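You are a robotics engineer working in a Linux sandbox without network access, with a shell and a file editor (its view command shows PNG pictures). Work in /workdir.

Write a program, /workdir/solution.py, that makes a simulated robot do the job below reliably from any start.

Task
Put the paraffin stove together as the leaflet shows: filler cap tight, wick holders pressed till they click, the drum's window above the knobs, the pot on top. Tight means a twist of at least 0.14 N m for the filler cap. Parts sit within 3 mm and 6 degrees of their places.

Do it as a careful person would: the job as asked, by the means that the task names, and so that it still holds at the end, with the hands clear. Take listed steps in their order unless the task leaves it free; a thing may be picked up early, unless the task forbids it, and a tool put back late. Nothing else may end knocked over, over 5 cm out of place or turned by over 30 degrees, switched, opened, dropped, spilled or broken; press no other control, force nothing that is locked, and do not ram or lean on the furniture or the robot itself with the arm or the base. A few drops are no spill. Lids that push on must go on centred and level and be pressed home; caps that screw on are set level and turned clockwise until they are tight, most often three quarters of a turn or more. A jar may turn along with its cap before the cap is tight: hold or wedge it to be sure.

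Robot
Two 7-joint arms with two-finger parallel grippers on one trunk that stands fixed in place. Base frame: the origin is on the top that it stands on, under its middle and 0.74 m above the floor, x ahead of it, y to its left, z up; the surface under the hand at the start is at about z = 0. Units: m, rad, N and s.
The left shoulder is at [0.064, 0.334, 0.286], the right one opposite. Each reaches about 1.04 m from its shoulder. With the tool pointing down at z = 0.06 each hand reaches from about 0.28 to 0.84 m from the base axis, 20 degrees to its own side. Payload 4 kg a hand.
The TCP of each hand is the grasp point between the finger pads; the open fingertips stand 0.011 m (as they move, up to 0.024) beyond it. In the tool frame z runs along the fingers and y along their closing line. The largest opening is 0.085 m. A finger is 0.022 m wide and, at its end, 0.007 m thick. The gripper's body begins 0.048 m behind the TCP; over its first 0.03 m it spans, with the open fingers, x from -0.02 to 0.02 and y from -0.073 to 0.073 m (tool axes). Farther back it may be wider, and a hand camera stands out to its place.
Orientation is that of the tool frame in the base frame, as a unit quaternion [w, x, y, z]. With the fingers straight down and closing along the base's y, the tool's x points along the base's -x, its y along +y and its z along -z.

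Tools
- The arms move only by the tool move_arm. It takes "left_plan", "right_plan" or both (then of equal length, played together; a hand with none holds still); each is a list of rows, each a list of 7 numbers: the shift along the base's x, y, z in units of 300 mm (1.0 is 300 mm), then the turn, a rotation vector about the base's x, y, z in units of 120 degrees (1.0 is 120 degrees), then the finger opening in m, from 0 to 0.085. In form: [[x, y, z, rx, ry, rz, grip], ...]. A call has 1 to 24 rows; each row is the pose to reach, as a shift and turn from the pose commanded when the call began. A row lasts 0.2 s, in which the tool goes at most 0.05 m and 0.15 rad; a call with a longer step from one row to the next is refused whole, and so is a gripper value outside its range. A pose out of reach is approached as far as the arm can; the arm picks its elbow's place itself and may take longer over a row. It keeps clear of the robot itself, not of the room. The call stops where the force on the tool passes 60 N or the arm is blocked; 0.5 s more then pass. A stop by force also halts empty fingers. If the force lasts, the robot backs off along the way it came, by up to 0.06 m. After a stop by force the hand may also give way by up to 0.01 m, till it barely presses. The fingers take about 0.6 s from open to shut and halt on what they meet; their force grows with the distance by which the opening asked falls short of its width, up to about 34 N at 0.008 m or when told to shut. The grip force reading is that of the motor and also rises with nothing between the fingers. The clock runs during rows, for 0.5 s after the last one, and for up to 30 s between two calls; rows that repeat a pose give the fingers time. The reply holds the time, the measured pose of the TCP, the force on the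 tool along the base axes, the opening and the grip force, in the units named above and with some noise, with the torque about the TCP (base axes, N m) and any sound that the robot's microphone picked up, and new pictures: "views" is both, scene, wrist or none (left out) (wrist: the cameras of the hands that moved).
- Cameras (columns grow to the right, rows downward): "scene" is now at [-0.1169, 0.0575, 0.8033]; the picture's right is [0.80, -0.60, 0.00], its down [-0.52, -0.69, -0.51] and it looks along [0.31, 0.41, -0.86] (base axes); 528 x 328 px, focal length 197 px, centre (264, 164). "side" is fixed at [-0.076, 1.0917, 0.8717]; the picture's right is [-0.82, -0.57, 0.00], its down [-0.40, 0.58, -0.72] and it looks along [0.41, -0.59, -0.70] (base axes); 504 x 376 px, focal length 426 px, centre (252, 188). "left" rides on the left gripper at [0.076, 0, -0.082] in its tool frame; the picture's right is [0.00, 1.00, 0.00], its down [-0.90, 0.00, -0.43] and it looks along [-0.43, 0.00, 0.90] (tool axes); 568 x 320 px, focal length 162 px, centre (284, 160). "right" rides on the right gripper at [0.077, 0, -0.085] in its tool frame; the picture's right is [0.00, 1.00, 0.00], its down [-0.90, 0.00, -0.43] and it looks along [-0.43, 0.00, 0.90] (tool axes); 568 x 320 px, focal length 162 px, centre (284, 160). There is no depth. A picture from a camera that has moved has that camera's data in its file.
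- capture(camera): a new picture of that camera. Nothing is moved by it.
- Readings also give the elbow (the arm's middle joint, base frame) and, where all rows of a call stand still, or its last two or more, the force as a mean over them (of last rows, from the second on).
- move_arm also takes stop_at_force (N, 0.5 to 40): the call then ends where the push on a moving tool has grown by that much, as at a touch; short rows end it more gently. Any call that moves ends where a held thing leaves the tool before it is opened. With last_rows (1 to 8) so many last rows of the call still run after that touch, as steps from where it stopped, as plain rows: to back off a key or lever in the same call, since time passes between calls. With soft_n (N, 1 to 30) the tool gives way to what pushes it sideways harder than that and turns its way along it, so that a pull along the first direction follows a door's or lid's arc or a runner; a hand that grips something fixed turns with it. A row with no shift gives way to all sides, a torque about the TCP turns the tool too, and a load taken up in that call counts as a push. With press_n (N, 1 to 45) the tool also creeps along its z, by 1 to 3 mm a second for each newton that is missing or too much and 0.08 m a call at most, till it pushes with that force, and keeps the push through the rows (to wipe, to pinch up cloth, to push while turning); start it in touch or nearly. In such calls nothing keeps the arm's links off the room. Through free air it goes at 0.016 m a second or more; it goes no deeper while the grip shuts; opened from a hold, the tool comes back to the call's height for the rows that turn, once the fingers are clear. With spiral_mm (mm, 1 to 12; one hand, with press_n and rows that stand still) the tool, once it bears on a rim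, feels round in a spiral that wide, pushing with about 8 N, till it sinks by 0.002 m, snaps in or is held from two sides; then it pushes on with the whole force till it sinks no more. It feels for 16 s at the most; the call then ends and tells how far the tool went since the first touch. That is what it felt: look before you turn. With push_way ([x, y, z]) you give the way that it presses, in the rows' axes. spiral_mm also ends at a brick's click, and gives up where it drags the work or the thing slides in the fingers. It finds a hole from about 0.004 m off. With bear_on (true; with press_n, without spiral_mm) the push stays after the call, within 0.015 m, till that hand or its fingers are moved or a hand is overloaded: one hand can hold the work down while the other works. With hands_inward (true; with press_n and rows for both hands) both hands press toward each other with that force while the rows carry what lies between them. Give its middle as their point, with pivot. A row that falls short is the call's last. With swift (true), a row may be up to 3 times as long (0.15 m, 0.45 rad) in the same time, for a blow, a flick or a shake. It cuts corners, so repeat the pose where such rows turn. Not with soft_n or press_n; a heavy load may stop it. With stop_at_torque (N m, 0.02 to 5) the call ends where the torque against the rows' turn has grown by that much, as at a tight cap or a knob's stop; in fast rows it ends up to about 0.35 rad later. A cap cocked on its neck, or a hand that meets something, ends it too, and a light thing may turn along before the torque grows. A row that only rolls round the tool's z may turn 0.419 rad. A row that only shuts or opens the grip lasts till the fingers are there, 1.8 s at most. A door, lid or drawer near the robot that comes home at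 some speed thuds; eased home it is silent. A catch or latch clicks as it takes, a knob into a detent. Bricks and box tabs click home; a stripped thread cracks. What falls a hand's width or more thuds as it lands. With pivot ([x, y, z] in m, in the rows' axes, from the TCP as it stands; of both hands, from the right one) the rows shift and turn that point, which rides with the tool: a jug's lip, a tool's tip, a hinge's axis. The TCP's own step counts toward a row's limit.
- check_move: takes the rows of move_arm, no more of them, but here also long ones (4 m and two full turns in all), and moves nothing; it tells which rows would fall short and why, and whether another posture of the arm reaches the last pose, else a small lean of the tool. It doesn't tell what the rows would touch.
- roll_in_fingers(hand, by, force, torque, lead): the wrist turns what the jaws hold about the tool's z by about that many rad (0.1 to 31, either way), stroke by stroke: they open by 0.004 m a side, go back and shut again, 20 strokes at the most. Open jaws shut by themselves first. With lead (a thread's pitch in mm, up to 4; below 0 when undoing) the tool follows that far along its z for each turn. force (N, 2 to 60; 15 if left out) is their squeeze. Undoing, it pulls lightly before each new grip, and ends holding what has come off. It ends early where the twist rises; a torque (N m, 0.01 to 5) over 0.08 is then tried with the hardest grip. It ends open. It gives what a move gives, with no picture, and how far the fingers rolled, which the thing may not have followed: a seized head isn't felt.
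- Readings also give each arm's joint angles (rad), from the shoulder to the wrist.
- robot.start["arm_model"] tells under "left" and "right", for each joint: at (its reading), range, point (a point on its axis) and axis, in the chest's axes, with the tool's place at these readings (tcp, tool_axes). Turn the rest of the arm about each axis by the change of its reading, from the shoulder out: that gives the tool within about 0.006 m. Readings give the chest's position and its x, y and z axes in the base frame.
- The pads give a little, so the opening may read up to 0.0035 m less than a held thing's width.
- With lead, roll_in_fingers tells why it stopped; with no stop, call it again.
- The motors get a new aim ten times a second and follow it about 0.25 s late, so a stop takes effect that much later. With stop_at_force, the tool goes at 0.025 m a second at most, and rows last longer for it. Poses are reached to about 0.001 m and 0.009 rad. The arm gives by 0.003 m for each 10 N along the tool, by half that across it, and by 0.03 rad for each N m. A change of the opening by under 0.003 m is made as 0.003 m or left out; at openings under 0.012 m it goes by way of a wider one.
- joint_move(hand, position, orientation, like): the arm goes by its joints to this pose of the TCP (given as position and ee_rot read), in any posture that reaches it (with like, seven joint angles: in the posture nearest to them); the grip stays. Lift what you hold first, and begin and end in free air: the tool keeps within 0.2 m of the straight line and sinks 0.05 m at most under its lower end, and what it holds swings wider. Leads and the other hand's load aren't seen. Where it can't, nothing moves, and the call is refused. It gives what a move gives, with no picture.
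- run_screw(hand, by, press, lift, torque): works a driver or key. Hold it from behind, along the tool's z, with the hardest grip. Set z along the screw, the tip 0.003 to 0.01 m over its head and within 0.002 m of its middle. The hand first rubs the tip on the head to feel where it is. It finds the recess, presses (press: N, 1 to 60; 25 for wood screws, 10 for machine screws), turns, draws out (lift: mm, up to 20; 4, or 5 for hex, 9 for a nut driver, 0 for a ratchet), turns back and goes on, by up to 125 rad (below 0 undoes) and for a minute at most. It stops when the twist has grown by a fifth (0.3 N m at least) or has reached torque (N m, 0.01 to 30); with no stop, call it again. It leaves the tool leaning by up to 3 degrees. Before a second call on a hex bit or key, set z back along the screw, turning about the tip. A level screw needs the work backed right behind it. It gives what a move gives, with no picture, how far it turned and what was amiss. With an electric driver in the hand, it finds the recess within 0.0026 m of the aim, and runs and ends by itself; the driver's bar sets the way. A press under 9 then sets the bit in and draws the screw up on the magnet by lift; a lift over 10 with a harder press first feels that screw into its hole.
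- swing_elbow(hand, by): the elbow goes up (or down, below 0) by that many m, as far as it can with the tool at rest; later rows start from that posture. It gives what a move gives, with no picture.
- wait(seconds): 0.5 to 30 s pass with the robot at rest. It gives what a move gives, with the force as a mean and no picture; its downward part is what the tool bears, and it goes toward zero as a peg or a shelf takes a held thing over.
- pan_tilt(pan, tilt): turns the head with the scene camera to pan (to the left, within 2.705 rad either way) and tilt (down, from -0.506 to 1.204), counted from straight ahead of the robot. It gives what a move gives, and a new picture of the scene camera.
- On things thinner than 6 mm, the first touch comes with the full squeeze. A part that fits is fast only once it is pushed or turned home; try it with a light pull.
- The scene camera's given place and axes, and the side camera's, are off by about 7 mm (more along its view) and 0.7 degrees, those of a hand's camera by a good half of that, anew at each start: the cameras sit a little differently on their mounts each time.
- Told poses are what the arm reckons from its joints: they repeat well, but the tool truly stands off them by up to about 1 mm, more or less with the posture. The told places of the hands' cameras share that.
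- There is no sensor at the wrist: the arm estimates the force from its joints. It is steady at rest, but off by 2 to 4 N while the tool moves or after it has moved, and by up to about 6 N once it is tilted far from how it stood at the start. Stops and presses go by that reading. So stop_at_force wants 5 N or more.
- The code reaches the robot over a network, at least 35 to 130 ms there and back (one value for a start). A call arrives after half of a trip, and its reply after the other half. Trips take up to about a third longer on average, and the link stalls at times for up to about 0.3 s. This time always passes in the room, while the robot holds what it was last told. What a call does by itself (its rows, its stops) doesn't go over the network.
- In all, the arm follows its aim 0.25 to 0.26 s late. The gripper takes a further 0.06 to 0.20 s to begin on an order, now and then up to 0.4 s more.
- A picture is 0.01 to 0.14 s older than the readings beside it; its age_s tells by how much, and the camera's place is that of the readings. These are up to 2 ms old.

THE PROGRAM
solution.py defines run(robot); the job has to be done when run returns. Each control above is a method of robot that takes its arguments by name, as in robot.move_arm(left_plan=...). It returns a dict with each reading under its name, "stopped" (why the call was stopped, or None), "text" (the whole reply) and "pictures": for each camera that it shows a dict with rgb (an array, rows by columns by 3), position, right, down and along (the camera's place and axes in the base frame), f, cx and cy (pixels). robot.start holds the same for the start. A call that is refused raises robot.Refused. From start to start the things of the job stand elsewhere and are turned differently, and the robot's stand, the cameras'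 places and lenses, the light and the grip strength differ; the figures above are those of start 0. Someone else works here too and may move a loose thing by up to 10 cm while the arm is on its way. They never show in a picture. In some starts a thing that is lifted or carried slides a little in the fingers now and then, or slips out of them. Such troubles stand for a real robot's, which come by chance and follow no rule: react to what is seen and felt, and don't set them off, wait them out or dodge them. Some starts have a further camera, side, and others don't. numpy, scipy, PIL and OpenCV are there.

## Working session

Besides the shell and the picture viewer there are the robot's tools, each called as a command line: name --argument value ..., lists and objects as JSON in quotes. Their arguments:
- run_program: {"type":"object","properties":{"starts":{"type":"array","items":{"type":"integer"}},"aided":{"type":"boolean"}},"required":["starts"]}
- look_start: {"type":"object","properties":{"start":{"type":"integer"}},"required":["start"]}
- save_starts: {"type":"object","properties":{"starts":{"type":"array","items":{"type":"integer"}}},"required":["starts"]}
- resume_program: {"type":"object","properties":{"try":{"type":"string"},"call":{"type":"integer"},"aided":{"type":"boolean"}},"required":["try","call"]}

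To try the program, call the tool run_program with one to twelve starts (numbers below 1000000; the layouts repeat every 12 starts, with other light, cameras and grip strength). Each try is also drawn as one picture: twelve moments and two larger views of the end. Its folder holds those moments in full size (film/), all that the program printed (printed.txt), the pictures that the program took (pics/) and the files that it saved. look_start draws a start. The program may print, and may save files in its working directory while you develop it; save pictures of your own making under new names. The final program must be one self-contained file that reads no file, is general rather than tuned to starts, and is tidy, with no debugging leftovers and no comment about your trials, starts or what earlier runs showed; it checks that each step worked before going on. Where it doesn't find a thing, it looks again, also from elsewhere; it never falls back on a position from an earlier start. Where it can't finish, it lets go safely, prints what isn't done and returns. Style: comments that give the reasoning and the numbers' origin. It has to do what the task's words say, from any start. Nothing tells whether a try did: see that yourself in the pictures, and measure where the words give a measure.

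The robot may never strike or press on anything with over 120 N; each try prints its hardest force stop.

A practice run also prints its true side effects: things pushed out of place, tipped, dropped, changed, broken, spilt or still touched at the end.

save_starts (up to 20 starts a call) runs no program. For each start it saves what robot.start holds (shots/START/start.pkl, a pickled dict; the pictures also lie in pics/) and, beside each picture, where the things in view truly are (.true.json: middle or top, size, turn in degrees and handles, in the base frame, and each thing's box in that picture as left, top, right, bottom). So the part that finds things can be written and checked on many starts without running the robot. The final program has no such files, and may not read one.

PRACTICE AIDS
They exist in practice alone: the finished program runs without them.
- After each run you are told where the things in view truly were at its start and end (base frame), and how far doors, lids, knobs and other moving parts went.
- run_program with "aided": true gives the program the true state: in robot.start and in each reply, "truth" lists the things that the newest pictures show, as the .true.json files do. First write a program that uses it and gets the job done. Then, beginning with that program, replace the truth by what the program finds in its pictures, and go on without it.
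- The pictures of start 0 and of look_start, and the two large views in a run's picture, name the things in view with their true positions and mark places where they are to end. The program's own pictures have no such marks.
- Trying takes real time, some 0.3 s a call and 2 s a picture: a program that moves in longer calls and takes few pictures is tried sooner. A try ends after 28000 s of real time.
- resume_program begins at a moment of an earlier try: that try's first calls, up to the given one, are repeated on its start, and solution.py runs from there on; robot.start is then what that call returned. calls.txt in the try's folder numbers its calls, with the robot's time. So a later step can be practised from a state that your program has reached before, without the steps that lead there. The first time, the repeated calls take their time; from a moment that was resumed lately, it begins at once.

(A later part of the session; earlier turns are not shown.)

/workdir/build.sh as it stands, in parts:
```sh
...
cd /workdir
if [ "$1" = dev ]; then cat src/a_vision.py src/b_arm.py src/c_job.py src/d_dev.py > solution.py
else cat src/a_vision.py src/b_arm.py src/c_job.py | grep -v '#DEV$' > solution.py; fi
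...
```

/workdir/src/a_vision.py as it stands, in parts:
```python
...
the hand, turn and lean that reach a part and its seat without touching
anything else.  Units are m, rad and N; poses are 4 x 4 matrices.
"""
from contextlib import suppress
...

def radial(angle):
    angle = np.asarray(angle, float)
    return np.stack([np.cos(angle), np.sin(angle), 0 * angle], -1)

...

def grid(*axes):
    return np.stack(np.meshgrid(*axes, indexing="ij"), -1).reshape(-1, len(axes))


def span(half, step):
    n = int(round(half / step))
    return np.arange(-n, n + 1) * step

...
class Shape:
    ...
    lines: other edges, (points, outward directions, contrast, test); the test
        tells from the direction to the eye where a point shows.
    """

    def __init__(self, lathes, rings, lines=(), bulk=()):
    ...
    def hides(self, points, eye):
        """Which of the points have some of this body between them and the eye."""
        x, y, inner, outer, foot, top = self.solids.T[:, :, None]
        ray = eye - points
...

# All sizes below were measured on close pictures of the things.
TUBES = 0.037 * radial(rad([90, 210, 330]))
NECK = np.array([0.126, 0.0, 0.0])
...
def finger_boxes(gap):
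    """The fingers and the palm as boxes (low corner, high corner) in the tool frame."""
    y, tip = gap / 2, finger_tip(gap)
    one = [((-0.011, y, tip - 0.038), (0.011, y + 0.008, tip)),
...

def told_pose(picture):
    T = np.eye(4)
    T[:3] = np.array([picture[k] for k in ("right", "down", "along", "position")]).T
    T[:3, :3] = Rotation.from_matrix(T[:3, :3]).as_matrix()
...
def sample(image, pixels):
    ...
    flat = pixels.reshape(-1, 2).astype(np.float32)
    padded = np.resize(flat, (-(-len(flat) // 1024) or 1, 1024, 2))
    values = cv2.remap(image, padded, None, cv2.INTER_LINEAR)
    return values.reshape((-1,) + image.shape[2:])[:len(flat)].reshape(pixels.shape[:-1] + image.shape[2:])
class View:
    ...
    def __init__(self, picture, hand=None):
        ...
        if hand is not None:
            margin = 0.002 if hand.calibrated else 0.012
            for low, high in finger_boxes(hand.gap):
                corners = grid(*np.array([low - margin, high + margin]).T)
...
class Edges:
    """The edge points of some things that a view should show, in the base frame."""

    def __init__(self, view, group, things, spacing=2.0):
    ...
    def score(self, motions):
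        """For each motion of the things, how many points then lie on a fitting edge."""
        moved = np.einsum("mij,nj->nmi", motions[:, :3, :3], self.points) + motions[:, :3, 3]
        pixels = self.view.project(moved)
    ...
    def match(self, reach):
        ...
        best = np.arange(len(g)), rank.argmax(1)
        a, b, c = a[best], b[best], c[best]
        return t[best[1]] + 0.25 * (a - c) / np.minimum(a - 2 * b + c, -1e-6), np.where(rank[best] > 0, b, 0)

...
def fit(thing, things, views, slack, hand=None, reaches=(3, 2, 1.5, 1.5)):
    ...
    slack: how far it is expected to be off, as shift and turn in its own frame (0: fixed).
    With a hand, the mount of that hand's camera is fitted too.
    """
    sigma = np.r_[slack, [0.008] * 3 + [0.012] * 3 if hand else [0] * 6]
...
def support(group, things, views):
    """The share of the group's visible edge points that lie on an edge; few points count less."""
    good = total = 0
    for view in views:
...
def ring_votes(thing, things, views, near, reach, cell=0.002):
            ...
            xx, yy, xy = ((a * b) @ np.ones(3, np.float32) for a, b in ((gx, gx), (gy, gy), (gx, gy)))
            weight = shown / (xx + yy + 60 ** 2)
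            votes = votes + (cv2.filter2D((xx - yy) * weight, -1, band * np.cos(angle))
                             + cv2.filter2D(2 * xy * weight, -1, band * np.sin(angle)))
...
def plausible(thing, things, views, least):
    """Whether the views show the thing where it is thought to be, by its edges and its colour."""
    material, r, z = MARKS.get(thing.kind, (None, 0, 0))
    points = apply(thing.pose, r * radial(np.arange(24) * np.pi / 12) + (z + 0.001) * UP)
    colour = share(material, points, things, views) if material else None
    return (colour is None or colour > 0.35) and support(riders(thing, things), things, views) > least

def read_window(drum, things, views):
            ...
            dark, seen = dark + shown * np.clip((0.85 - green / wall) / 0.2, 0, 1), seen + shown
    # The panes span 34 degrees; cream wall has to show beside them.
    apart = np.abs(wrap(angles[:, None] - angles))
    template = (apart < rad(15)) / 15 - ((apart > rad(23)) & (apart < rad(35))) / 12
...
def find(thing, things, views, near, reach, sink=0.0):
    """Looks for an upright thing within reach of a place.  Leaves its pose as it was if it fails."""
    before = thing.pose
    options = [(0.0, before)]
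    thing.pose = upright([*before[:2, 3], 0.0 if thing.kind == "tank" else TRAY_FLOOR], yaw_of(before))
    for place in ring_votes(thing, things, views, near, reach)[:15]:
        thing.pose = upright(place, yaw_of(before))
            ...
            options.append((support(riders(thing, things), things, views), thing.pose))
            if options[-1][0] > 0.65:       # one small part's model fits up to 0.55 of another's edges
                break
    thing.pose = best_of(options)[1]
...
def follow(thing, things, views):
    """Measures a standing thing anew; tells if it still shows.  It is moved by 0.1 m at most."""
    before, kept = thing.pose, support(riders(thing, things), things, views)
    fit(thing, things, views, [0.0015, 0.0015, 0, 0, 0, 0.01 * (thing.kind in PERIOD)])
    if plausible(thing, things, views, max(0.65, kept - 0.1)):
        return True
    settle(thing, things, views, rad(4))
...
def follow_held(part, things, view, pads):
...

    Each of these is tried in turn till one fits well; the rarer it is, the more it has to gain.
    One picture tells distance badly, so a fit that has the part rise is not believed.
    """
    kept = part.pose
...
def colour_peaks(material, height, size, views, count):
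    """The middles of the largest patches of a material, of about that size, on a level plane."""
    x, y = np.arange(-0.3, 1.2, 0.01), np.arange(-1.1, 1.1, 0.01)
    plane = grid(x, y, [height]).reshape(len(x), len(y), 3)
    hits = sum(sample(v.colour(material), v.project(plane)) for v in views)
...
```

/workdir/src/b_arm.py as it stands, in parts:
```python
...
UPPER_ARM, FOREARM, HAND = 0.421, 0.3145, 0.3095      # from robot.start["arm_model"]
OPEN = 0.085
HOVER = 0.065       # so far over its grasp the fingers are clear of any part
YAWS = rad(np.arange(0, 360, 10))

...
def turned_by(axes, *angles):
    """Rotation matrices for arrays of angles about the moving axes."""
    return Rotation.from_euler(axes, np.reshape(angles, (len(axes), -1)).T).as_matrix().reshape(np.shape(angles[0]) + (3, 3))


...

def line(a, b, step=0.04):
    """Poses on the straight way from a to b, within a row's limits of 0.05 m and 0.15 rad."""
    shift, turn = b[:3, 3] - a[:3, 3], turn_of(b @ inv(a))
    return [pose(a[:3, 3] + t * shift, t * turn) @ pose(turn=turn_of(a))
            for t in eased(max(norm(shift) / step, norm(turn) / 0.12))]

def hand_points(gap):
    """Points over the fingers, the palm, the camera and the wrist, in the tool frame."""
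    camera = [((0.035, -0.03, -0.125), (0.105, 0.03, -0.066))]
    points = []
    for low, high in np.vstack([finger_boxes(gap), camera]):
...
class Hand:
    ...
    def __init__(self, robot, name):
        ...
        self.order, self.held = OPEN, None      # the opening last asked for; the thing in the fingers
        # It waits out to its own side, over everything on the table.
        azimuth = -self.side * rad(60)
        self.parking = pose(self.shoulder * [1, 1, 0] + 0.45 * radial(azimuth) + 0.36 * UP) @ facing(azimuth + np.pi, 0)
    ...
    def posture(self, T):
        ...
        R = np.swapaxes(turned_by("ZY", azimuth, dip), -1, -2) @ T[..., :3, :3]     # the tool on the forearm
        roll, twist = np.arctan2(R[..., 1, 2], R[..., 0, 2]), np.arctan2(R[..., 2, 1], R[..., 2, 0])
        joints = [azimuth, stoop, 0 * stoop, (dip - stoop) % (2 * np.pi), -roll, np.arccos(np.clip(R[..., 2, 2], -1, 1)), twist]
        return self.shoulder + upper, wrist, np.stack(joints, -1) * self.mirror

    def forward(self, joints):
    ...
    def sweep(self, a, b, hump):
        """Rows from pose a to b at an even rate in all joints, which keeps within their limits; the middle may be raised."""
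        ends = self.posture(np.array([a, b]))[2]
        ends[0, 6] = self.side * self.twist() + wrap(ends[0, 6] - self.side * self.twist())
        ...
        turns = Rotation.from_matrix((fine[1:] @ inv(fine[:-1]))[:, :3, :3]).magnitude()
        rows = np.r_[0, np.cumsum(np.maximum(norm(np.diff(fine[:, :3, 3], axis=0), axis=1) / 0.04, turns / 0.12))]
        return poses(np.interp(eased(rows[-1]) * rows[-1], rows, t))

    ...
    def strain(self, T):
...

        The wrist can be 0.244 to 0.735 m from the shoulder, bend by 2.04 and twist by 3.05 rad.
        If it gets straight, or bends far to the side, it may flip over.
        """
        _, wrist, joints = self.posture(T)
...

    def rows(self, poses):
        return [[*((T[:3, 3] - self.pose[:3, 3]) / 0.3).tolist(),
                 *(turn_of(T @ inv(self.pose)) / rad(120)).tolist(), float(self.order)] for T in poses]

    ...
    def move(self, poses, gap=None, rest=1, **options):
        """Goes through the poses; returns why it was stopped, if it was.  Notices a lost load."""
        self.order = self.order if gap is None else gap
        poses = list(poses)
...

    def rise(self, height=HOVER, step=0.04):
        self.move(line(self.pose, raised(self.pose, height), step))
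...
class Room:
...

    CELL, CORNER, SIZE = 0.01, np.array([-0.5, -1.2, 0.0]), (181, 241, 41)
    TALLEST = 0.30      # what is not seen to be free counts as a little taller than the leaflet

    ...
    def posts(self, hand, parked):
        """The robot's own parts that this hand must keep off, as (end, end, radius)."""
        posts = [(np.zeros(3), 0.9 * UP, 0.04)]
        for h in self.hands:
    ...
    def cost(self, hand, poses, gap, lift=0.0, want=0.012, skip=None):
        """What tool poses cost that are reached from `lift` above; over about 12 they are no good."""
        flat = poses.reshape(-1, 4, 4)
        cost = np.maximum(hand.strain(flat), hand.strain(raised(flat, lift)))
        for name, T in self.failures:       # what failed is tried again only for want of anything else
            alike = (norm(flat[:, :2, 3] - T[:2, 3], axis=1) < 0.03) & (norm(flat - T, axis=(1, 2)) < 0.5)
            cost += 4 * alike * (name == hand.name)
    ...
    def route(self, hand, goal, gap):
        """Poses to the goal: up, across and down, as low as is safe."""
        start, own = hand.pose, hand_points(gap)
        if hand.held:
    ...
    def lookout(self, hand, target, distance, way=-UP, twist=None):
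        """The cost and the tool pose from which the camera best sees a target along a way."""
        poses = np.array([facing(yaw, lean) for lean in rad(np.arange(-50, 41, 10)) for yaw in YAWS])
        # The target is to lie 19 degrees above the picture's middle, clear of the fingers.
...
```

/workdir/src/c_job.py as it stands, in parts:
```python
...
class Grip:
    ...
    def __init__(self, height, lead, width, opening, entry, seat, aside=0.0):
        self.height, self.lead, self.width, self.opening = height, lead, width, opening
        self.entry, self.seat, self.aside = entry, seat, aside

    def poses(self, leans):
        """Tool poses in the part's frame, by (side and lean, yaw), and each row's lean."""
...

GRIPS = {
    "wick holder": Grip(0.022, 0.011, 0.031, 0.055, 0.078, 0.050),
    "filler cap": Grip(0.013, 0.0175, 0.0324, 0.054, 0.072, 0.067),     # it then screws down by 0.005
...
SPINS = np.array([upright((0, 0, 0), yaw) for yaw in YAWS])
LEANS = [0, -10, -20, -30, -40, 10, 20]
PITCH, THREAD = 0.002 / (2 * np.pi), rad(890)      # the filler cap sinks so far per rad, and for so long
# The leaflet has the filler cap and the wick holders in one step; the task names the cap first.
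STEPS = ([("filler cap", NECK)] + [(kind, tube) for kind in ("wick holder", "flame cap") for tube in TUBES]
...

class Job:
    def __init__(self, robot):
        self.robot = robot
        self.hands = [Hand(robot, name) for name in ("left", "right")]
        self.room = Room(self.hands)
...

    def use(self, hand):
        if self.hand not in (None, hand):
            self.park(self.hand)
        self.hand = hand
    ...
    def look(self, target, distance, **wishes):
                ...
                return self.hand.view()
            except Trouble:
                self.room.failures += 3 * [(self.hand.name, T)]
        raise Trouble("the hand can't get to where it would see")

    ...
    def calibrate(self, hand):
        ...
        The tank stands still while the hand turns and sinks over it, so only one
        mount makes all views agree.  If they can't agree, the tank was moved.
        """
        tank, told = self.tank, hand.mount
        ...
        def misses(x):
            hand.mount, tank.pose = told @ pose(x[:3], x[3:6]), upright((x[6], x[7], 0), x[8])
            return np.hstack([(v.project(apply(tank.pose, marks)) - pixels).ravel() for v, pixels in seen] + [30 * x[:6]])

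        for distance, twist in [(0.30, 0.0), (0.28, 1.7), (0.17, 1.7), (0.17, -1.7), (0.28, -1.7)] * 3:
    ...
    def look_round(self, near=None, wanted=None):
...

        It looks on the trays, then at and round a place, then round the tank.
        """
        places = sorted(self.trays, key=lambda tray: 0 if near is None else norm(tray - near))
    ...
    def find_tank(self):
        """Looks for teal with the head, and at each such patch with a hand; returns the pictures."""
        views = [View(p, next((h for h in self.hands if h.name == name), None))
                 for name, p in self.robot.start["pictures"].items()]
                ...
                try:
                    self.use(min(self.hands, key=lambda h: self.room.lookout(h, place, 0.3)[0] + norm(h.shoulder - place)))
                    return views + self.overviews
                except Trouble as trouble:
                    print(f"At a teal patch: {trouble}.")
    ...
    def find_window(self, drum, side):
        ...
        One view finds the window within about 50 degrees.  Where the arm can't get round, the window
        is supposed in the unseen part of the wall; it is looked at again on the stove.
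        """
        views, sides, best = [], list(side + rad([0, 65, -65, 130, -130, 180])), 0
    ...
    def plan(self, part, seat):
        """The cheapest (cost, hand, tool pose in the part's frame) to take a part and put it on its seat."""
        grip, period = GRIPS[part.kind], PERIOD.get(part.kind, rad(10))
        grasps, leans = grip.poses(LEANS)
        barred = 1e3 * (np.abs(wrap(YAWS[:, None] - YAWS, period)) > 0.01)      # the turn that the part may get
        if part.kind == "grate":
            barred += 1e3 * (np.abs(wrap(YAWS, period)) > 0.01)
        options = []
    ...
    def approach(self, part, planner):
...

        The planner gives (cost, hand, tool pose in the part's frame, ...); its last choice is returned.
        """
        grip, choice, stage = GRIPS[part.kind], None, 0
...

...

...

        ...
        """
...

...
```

```bash
cd /workdir && cp -r src /tmp/src_before_tidy && cat > t_e.py <<'E'
from ed import F
# ------------------------------------------------ vision
f=F('a_vision.py')
f.sub('''anything else.  Units are m, rad and N; poses are 4 x 4 matrices.
''','''anything else.  Each step is checked before the next: the grip by the fingers'
opening, the seat by its height and by a picture, a wick holder by its click
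and the filler cap by the twist that it bears.

Units are m, rad and N; poses are 4 x 4 matrices.
''')
f.sub('''def radial(angle):
''','''def radial(angle):
    """Level unit vectors at these angles from x."""
''')
f.sub('''def grid(*axes):
''','''def grid(*axes):
    """All combinations of the axes' values, one to a row."""
''')
f.sub('''def span(half, step):
''','''def span(half, step):
    """Values a step apart from -half to half."""
''')
f.sub('''        tells from the direction to the eye where a point shows.
''','''        tells from the direction to the eye where a point shows.
    bulk: further upright tubes that hide things and are in the hand's way.
''')
f.sub('''        """Which of the points have some of this body between them and the eye."""
''','''        """Which points have some of this body between them and the eye; its skin of 0.3 mm doesn't count."""
''')
f.sub('''# All sizes below were measured on close pictures of the things.
''','''# The sizes of the things were measured on close pictures of them.  The wick tubes and the filler neck
# are given in the tank's frame; a tray's floor lies so high over the table.
''')
f.sub('''    """The fingers and the palm as boxes (low corner, high corner) in the tool frame."""
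''','''    """The fingers, their links and the palm as boxes (low corner, high corner) in the tool frame.

    The sizes are the gripper's stated ones, filled in from how it shows in the pictures.
    """
''')
f.sub('''def told_pose(picture):
''','''def told_pose(picture):
    """The camera's pose as a picture tells it: x to the right, y down, z along the view."""
''')
f.sub('''    padded = np.resize(flat, (-(-len(flat) // 1024) or 1, 1024, 2))
''','''    padded = np.resize(flat, (-(-len(flat) // 1024) or 1, 1024, 2))     # remap takes no very long rows
''')
f.sub('''            margin = 0.002 if hand.calibrated else 0.012
''','''            margin = 0.002 if hand.calibrated else 0.012       # how far off the camera's mount may be
''')
f.sub('''    """The edge points of some things that a view should show, in the base frame."""
''','''    """The edge points of some things that a view should show, in the base frame, `spacing` pixels apart."""
''')
f.sub('''        """For each motion of the things, how many points then lie on a fitting edge."""
''','''        """For each motion of the things, how many points then lie on a fitting edge; 30 grey levels count in full."""
''')
f.sub('''        a, b, c = a[best], b[best], c[best]
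''','''        a, b, c = a[best], b[best], c[best]     # a parabola through these puts the peak between the samples
''')
f.sub('''    With a hand, the mount of that hand's camera is fitted too.
''','''    With a hand, the mount of that hand's camera is fitted too, with its stated error as the slack.
    reaches: how many pixels from the model the edges are sought, round by round.
''')
f.sub('''    """The share of the group's visible edge points that lie on an edge; few points count less."""
''','''    """The share of the group's visible edge points that lie on an edge; under 40 points count less.

    On an edge is within a pixel of a step of 7 grey levels, which is more than the grain makes.
    A model in its right place has about 0.6 to 0.9.
    """
''')
f.sub('''            weight = shown / (xx + yy + 60 ** 2)
''','''            weight = shown / (xx + yy + 60 ** 2)       # all clear edges weigh alike, and the grain little
''')
f.sub('''    """Whether the views show the thing where it is thought to be, by its edges and its colour."""
''','''    """Whether the views show the thing where it is thought to be, by its edges and its colour.

    A third of the marked circle is enough, since highlights and shade take the colour from the rest.
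    """
''')
f.sub('''    # The panes span 34 degrees; cream wall has to show beside them.
''','''    # The panes span 34 degrees; cream wall has to show beside them.  A perfect match scores 2.
''')
f.sub('''    """Looks for an upright thing within reach of a place.  Leaves its pose as it was if it fails."""
''','''    """Looks for an upright thing within reach of a place.  Leaves its pose as it was if it fails.

    sink: how far its height may be off, as it is with a camera that is not calibrated yet.
    """
''')
f.sub('''            if options[-1][0] > 0.65:       # one small part's model fits up to 0.55 of another's edges
''','''            if options[-1][0] > 0.65:       # more than one small part's outline has in common with another's
''')
f.sub('''    """Measures a standing thing anew; tells if it still shows.  It is moved by 0.1 m at most."""
''','''    """Measures a standing thing anew; tells if it still shows.

    It is sought within 2 mm, then within 0.01 m, then as far as someone may have moved it (0.1 m).
    """
''')
f.sub('''    Each of these is tried in turn till one fits well; the rarer it is, the more it has to gain.
    One picture tells distance badly, so a fit that has the part rise is not believed.
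''','''    Each of these is tried in turn unless the fit is `good` already; the rarer it is, the more support
    it has to gain (`doubt`).  One picture tells distance badly, so a fit that has the part rise is not believed.
''')
f.sub('''    x, y = np.arange(-0.3, 1.2, 0.01), np.arange(-1.1, 1.1, 0.01)
''','''    x, y = np.arange(-0.3, 1.2, 0.01), np.arange(-1.1, 1.1, 0.01)       # all that the arms reach
''')
f.save()

# ------------------------------------------------ arms
f=F('b_arm.py')
f.sub('''OPEN = 0.085
HOVER = 0.065       # so far over its grasp the fingers are clear of any part
''','''OPEN = 0.085        # the fingers' largest opening
HOVER = 0.065       # so far over its grasp the fingers are clear of any part
ROW_SHIFT, ROW_TURN = 0.04, 0.12        # four fifths of what move_arm allows a row
''')
f.sub('''    return Rotation.from_euler(axes, np.reshape(angles, (len(axes), -1)).T).as_matrix().reshape(np.shape(angles[0]) + (3, 3))
''','''    matrices = Rotation.from_euler(axes, np.reshape(angles, (len(axes), -1)).T).as_matrix()
    return matrices.reshape(np.shape(angles[0]) + (3, 3))
''')
f.sub('''def line(a, b, step=0.04):
    """Poses on the straight way from a to b, within a row's limits of 0.05 m and 0.15 rad."""
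''','''def line(a, b, step=ROW_SHIFT):
    """Poses on the straight way from a to b, a row apart."""
''')
f.sub("norm(turn) / 0.12))]","norm(turn) / ROW_TURN))]")
f.sub('''    camera = [((0.035, -0.03, -0.125), (0.105, 0.03, -0.066))]
''','''    camera = [((0.035, -0.03, -0.125), (0.105, 0.03, -0.066))]      # a box round its told place
''')
f.sub('''        # It waits out to its own side, over everything on the table.
''','''        # It waits out to its own side, at an easy reach and over everything on the table.
''')
f.sub('''        roll, twist = np.arctan2(R[..., 1, 2], R[..., 0, 2]), np.arctan2(R[..., 2, 1], R[..., 2, 0])
        joints = [azimuth, stoop, 0 * stoop, (dip - stoop) % (2 * np.pi), -roll, np.arccos(np.clip(R[..., 2, 2], -1, 1)), twist]
''','''        roll, twist = np.arctan2(R[..., 1, 2], R[..., 0, 2]), np.arctan2(R[..., 2, 1], R[..., 2, 0])
        bend = np.arccos(np.clip(R[..., 2, 2], -1, 1))
        joints = [azimuth, stoop, 0 * stoop, (dip - stoop) % (2 * np.pi), -roll, bend, twist]
''')
f.sub('''        """Rows from pose a to b at an even rate in all joints, which keeps within their limits; the middle may be raised."""
''','''        """Poses from a to b at an even rate in all joints, which keeps in their ranges; `hump` raises the middle."""
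''')
f.sub('''        rows = np.r_[0, np.cumsum(np.maximum(norm(np.diff(fine[:, :3, 3], axis=0), axis=1) / 0.04, turns / 0.12))]
''','''        shifts = norm(np.diff(fine[:, :3, 3], axis=0), axis=1)
        rows = np.r_[0, np.cumsum(np.maximum(shifts / ROW_SHIFT, turns / ROW_TURN))]
''')
f.sub('''        The wrist can be 0.244 to 0.735 m from the shoulder, bend by 2.04 and twist by 3.05 rad.
        If it gets straight, or bends far to the side, it may flip over.
''','''        By the joints' ranges the wrist can be 0.244 to 0.735 m from the shoulder, bend by 2.04
        and twist by 3.05 rad.  If it gets straight, or bends far to the side, it may flip over.
''')
f.sub('''    def rows(self, poses):
''','''    def rows(self, poses):
        """The rows of move_arm for poses: it counts from the present pose, in units of 0.3 m and 120 degrees."""
''')
f.sub('''        """Goes through the poses; returns why it was stopped, if it was.  Notices a lost load."""
''','''        """Goes through the poses, in calls of up to 24 rows; returns why it was stopped, if it was.

        The last pose is repeated `rest` times, as the arm follows late.  Fingers that have shut
        to half their load's width have lost it.
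        """
''')
f.sub("def rise(self, height=HOVER, step=0.04):","def rise(self, height=HOVER, step=ROW_SHIFT):")
f.sub('''    CELL, CORNER, SIZE = 0.01, np.array([-0.5, -1.2, 0.0]), (181, 241, 41)
''','''    CELL, CORNER, SIZE = 0.01, np.array([-0.5, -1.2, 0.0]), (181, 241, 41)     # a map of all that the arms reach
''')
f.sub('''        """The robot's own parts that this hand must keep off, as (end, end, radius)."""
''','''        """What this hand must keep off of the robot, as (end, end, radius): mast, shoulders and the other arm."""
''')
f.sub('''        """What tool poses cost that are reached from `lift` above; over about 12 they are no good."""
''','''        """What tool poses cost that are reached from `lift` above; over about 12 they are no good.

        That is the arm's strain, and up to 12 more as the clearance shrinks from `want` to nothing.
        """
''')
f.sub('''        """Poses to the goal: up, across and down, as low as is safe."""
''','''        """Poses to the goal: up, across and down, as low as is safe.  A way that would touch costs 50."""
''')
f.sub('''        """The cost and the tool pose from which the camera best sees a target along a way."""
''','''        """The cost (over 100: none will do) and the tool pose from which the camera best sees a target.

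        It is to look along `way`, with the wrist near that `twist`, or else near its present one.
        """
''')
f.save()

# ------------------------------------------------ job
f=F('c_job.py')
f.sub('''GRIPS = {
''','''# These follow from the shapes above; the widths are up to 0.001 m less, as the pads give.
GRIPS = {
''')
f.sub('''LEANS = [0, -10, -20, -30, -40, 10, 20]
PITCH, THREAD = 0.002 / (2 * np.pi), rad(890)      # the filler cap sinks so far per rad, and for so long
''','''LEANS = [0, -10, -20, -30, -40, 10, 20]     # degrees; the other way the camera comes down on the part
# The filler cap sinks by 0.002 m a turn, so its 0.005 m of thread take just under two and a half turns.
PITCH, THREAD = 0.002 / (2 * np.pi), rad(890)
TIGHT = 0.2         # N m: the task's 0.14, and some more for the reading's error
''')
f.sub('''class Job:
    def __init__''','''class Job:
    """What is known of the stove and its parts, and the steps that put it together."""

    def __init__''')
f.sub('''    def use(self, hand):
''','''    def use(self, hand):
        """Makes a hand the working one; the other gets out of its way."""
''')
f.sub('''            except Trouble:
                self.room.failures += 3 * [(self.hand.name, T)]
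''','''            except Trouble:     # thrice, which bars that pose: there are plenty of others to look from
                self.room.failures += 3 * [(self.hand.name, T)]
''')
f.sub('''        mount makes all views agree.  If they can't agree, the tank was moved.
''','''        mount makes five views agree.  If they can't agree within 2.5 pixels, the tank
        was moved, and the older views are dropped.
''')
f.sub('''            return np.hstack([(v.project(apply(tank.pose, marks)) - pixels).ravel() for v, pixels in seen] + [30 * x[:6]])
''','''            errors = [(v.project(apply(tank.pose, marks)) - pixels).ravel() for v, pixels in seen]
            return np.hstack(errors + [30 * x[:6]])     # a slight pull toward the told mount
''')
f.sub('''        It looks on the trays, then at and round a place, then round the tank.
''','''        It looks on the trays, then at and round a place, then round the tank: each time from two
        sides and from 0.3 m, where a picture takes in a whole tray.
''')
f.sub('''                try:
                    self.use(min(self.hands, key=lambda h: self.room.lookout(h, place, 0.3)[0] + norm(h.shoulder - place)))
''','''                hand = min(self.hands, key=lambda h: self.room.lookout(h, place, 0.3)[0] + norm(h.shoulder - place))
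                try:
                    self.use(hand)
''')
f.sub('''        """Looks for teal with the head, and at each such patch with a hand; returns the pictures."""
''','''        """Looks with the head for teal at the height of the tank's top, and at each such patch with a hand.

        Returns the pictures that it took on the way.
        """
''')
f.sub('''        is supposed in the unseen part of the wall; it is looked at again on the stove.
''','''        is supposed in the unseen part of the wall; it is looked at again on the stove.  `square` is
        the cosine of the view to the window; 0.45 gives its turn to about a degree.
''')
f.sub('''        """The cheapest (cost, hand, tool pose in the part's frame) to take a part and put it on its seat."""
''','''        """The cheapest (cost, hand, tool pose in the part's frame) to take a part and put it on its seat.

        Leaning, turning the wrist and changing hands cost a little, too.
        """
''')
f.sub('''        barred = 1e3 * (np.abs(wrap(YAWS[:, None] - YAWS, period)) > 0.01)      # the turn that the part may get
        if part.kind == "grate":
''','''        barred = 1e3 * (np.abs(wrap(YAWS[:, None] - YAWS, period)) > 0.01)      # the turn that the part may get
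        if part.kind == "grate":        # the fingers only fit between its spokes
''')
f.sub('''        The planner gives (cost, hand, tool pose in the part's frame, ...); its last choice is returned.
''','''        The stages are: hovering, just over the part, and round it.  The open fingers have 0.01 m of
        room a side, so a part that is found 0.005 m off is approached anew.  The planner gives
        (cost, hand, tool pose in the part's frame, ...); its last choice is returned.
''')
f.sub('''    def take(self, part, where):
''','''    def take(self, part, where):
        """Picks a part up, held so that it can be seated; for the drum that needs the window's place."""
''')
f.sub('''        """Carries the held part to just over its seat; returns the tool pose at which it is home."""
''','''        """Carries the held part to just over its seat; returns the tool pose at which it is home.

        Part and tank are measured in one picture, so that the camera's error falls out: first
        well over the stove, then 0.006 m over the entry, till two such measures agree.
        """
''')
f.sub('''            if support([part], self.things, [view]) < (0.3 if part.shape.radius < 0.0205 else 0.45):    # brass shows less
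''','''            brass = part.kind in ("wick holder", "filler cap")      # small and shiny, they show fewer edges
            if support([part], self.things, [view]) < (0.3 if brass else 0.45):
''')
f.sub('''        """Presses a held wick holder, harder each time, till it clicks; that takes a little over 20 N."""
''','''        """Presses a held wick holder, harder each time, till it clicks; push fits take up to 30 N."""
''')
f.sub('''        """Seats the held part and lets go; with `feel` it feels round for the way in if it meets a rim."""
''','''        """Seats the held part and lets go; with `feel` it feels round for the way in if it meets a rim.

        It is sent 0.008 m past its seat, so that the touch, and not the model, ends the move.
        """
''')
f.sub('''        if left > allowed:
            left = hand.lower(raised(goal, -0.008)) - 0.008
''','''        if left > allowed:      # the force reading may have stopped it for nothing
            left = hand.lower(raised(goal, -0.008)) - 0.008
''')
f.sub('''    def let_go(self):
''','''    def let_go(self):
        """Opens just enough to clear the part, as its neighbours are near, and rises."""
''')
f.sub('''        """Measures a part on the stove; tells what is amiss unless it is within 3 mm and 4 degrees.

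        The camera looks aslant, so a part that sits too high shows as standing aside.
''','''        """Measures a part on the stove; tells what is amiss unless it is within 3 mm and 4 degrees.

        The task allows 6 degrees; 2 are left for the measure's error.  The camera looks aslant,
        so a part that sits too high shows as standing aside.
''')
f.sub('''        """The hand, its pose in the cap's frame and the clockwise turn of the best screwing stroke."""
''','''        """The cost, hand, tool pose in the cap's frame and clockwise turn (30 to 120 degrees) of the best stroke."""
''')
f.sub("cost = self.room.cost(hand, cap.pose @ grasps, 0.048, HOVER)","cost = self.room.cost(hand, cap.pose @ grasps, GRIPS[cap.kind].loose, HOVER)")
f.sub("        hand.grip(0.048)\n","        hand.grip(GRIPS[cap.kind].loose)\n")
f.sub("hand.grip(min(GRIPS[part.kind].width + 0.016, OPEN))","hand.grip(GRIPS[part.kind].loose)")
f.sub('''        self.entry, self.seat, self.aside = entry, seat, aside
''','''        self.entry, self.seat, self.aside = entry, seat, aside
        self.loose = width + 0.016      # the opening that lets go of it
''')
f.sub('''        stopped = hand.move([axis @ upright(-PITCH * a * UP, -a) @ grasp for a in sweep * eased(sweep / 0.12)], **options)
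''','''        spiral = [axis @ upright(-PITCH * a * UP, -a) @ grasp for a in sweep * eased(sweep / ROW_TURN)]
        stopped = hand.move(spiral, **options)
''')
f.sub("eased(angle / 0.12))])","eased(angle / ROW_TURN))])")
f.sub('''        """Screws the filler cap down till its thread is run in and it is measured to bear 0.2 N m.
''','''        """Screws the filler cap down till its thread is run in and it is measured to be tight.
''')
f.sub('''        So the proof is a short twist that is held; past about 0.4 N m the pads just slip.
''','''        So the proof is a short twist that is held.  Past about 0.4 N m the pads just slip, which
        spares the thread.  The tank is watched after each stroke, in case it turns along.
''')
f.sub("if borne >= 0.2 and self.screwed","if borne >= TIGHT and self.screwed")
f.sub("jams += borne >= 0.2\n                probe = borne >= 0.1","jams += borne >= TIGHT\n                probe = borne >= TIGHT / 2")
f.sub('''def run(robot):
''','''def run(robot):
    """Does the job, or as much of it as works, and leaves the hands empty and clear."""
''')
f.save()
E
python3 t_e.py && ./build.sh final && awk 'length>120 {print FILENAME":"NR": "length": "$0}' solution.py; ./build.sh dev && python3 t_plan.py
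```

```text
1697 solution.py
1793 solution.py
0 [[0.33, 0.4]] [20, 41] l0/0 [l4 0 120] l2/10 l2/10 l6/20 l0/0 l0/0 l1/10 l0/0 l5/0 l0/0 14s
1 [[0.3, 0.44]] [20, 37] l0/10 [l4 10 120] l2/10 l2/10 l6/20 l0/0 l0/0 l1/10 l0/0 l5/0 l0/0 13s
2 [[0.27, -0.06]] [37, 20] l2/20 [l4 0 120] l2/10 l3/10 l3/10 l0/0 l0/0 l1/10 l0/0 r6/0 r0/0 15s
3 [[0.35, 0.47]] [20, 37] l0/0 [l4 0 120] l2/10 l2/10 l4/10 l0/0 l0/0 l0/0 l0/0 l5/0 l0/0 12s
4 [[0.49, 0.01]] [38, 41] l1/10 [l4 0 120] l2/10 l2/10 r4/10 r0/0 r0/0 r0/0 r7/30 r12/30 r0/10 16s
5 [[0.31, 0.43]] [20, 37] l0/0 [l4 0 120] l2/10 l2/10 l4/0 l0/0 l0/0 l0/0 l0/0 l5/0 l0/0 12s
6 [[0.29, 0.46]] [20, 37] l0/0 [l4 0 120] l2/10 l2/10 l6/20 l0/0 l0/0 l0/0 l0/0 l5/0 l0/0 11s
7 [[0.29, -0.04]] [37, 20] l2/20 [l4 0 120] l2/10 l3/10 l3/10 l0/0 l0/0 l1/10 l0/0 r6/0 r0/0 14s
8 [[0.35, 0.43]] [20, 37] l0/0 [l4 0 120] l2/10 l2/10 l5/20 l0/0 l0/0 l0/0 l0/0 l5/0 l0/0 11s
9 [[0.32, 0.43]] [20, 37] l0/0 [l4 0 120] l2/10 l2/10 l6/20 l0/0 l0/0 l0/0 l0/0 l5/0 l0/0 11s
10 [[0.25, 0.43], [0.58, 0.27]] [20, 37] l1/20 [l6 20 90] l2/10 l2/10 l7/20 l0/0 l1/10 l1/10 l0/0 l5/0 l0/0 10s
11 [[0.3, 0.09]] [37, 37] l0/0 [l4 0 120] l2/10 r4/20 l4/10 l0/0 l1/10 l0/0 l0/0 l8/10 l0/0 14s
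```

```bash
cd /workdir && nproc && cat > t_plan2.py <<'E'
import pickle,json,glob,time,os,sys
os.makedirs('/tmp/w',exist_ok=True)
exec(open('/workdir/solution.py').read())
class R_: 
    Refused=KeyError
os.chdir('/tmp/w')
def one(s,ang):
    r=R_();r.start=pickle.load(open(f'/workdir/shots/{s}/start.pkl','rb'));j=Job(r)
    T={}
    for f in glob.glob(f'/workdir/shots/{s}/pics/*.true.json'):
        d=json.load(open(f))
        for t in (d if isinstance(d,list) else d['things']): T[(t['name'],tuple(t['centre']))]=t
    for t in T.values():
        for kind in SHAPES:
            if t['name'].endswith(kind):
                P=upright((*t['centre'][:2],t['foot_top_z'][0]),rad(t['yaw']))
                if kind=='tank': P=pose(0.1*radial(rad(ang)))@P@pose((-.034,.0066,0))
                j.things.append(Thing(kind,P))
                if kind=='tank': j.tank=j.things[-1]
    for h in j.hands: h.pose=h.parking;h.joints=np.zeros(7)
    j.room.heights[:]=0;j.room.heights[0,0]=.1;j.room.carve([])
    j.hand=j.hands[0];o=[]
    for kind,where in STEPS:
        c=[(j.plan(t,j.seat(kind,where)),t) for t in j.things if t.kind==kind and t not in j.done];(cost,h,g),t=min(c,key=lambda x:x[0][0])
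        o.append('%s%.0f/%.0f'%(h.name[0],cost,np.degrees(np.arccos(-g[2,2]))));j.hand=h
        t.pose=j.seat(kind,where);t.attach(j.tank);j.done.append(t)
        if kind=='filler cap': c,h,g,sw=j.plan_stroke(t);o.append('[%s%.0f %.0f %.0f]'%(h.name[0],c,np.degrees(np.arccos(-g[2,2])),np.degrees(sw)))
    return '%d %d %s %s'%(s,ang,np.round(j.tank.place[:2],2),' '.join(o))
from multiprocessing import Pool
with Pool(3) as p:
    for x in p.starmap(one,[(s,a) for s in (2,7,10,11) for a in (135,180,225)]): print(x)
E
OMP_NUM_THREADS=1 python3 t_plan2.py
```

```text
2
2 135 [0.21 0.11] l2/20 [l4 0 120] l2/10 l5/10 l3/10 l0/0 l1/10 l1/10 l0/0 r6/0 r0/0
2 180 [0.18 0.03] l2/20 [l4 0 120] l2/10 l4/0 l3/10 l0/0 l0/0 l1/10 l0/0 r6/0 r0/0
2 225 [ 0.21 -0.04] l2/20 [l4 0 120] l2/10 l3/10 l7/0 l0/0 l0/0 l1/10 l0/0 r6/0 r0/0
7 135 [0.16 0.11] l2/20 [l4 0 120] l3/20 l6/10 l3/10 l1/10 l1/10 l3/20 l0/0 r6/0 r0/0
7 180 [0.13 0.04] l2/20 [l4 0 120] l2/10 l4/0 l3/10 l0/0 l0/0 l1/10 l0/0 r6/0 r0/0
7 225 [ 0.16 -0.03] l2/20 [l4 0 120] l2/10 l4/0 l3/10 l0/0 l0/0 l1/10 l0/0 r6/0 r0/0
10 135 [0.18 0.57] l1/20 [l8 20 60] l2/10 l2/10 l7/20 l0/0 l1/10 l1/10 l0/0 l5/0 l0/0
10 180 [0.15 0.5 ] r20/20 [l44 40 30] l4/20 l2/20 l8/20 l1/10 l1/10 l2/20 l0/0 l6/0 l0/0
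10 225 [0.18 0.43] r2/10 [r6 10 60] l4/20 r10/30 r14/20 r2/20 l5/20 r17/20 l2/0 l7/10 l0/0
11 135 [0.19 0.23] l0/0 [l4 0 120] l3/20 r8/20 l6/20 l1/10 r2/0 r3/20 l2/0 l8/10 l0/0
11 180 [0.16 0.16] l0/0 [l4 0 120] l2/20 l6/20 l2/10 l1/10 l1/20 l1/10 l0/0 l8/10 l0/0
11 225 [0.19 0.08] l0/0 [l4 0 120] l2/10 r4/10 l4/10 l0/0 l1/10 l0/0 l0/0 l8/10 l0/0
```

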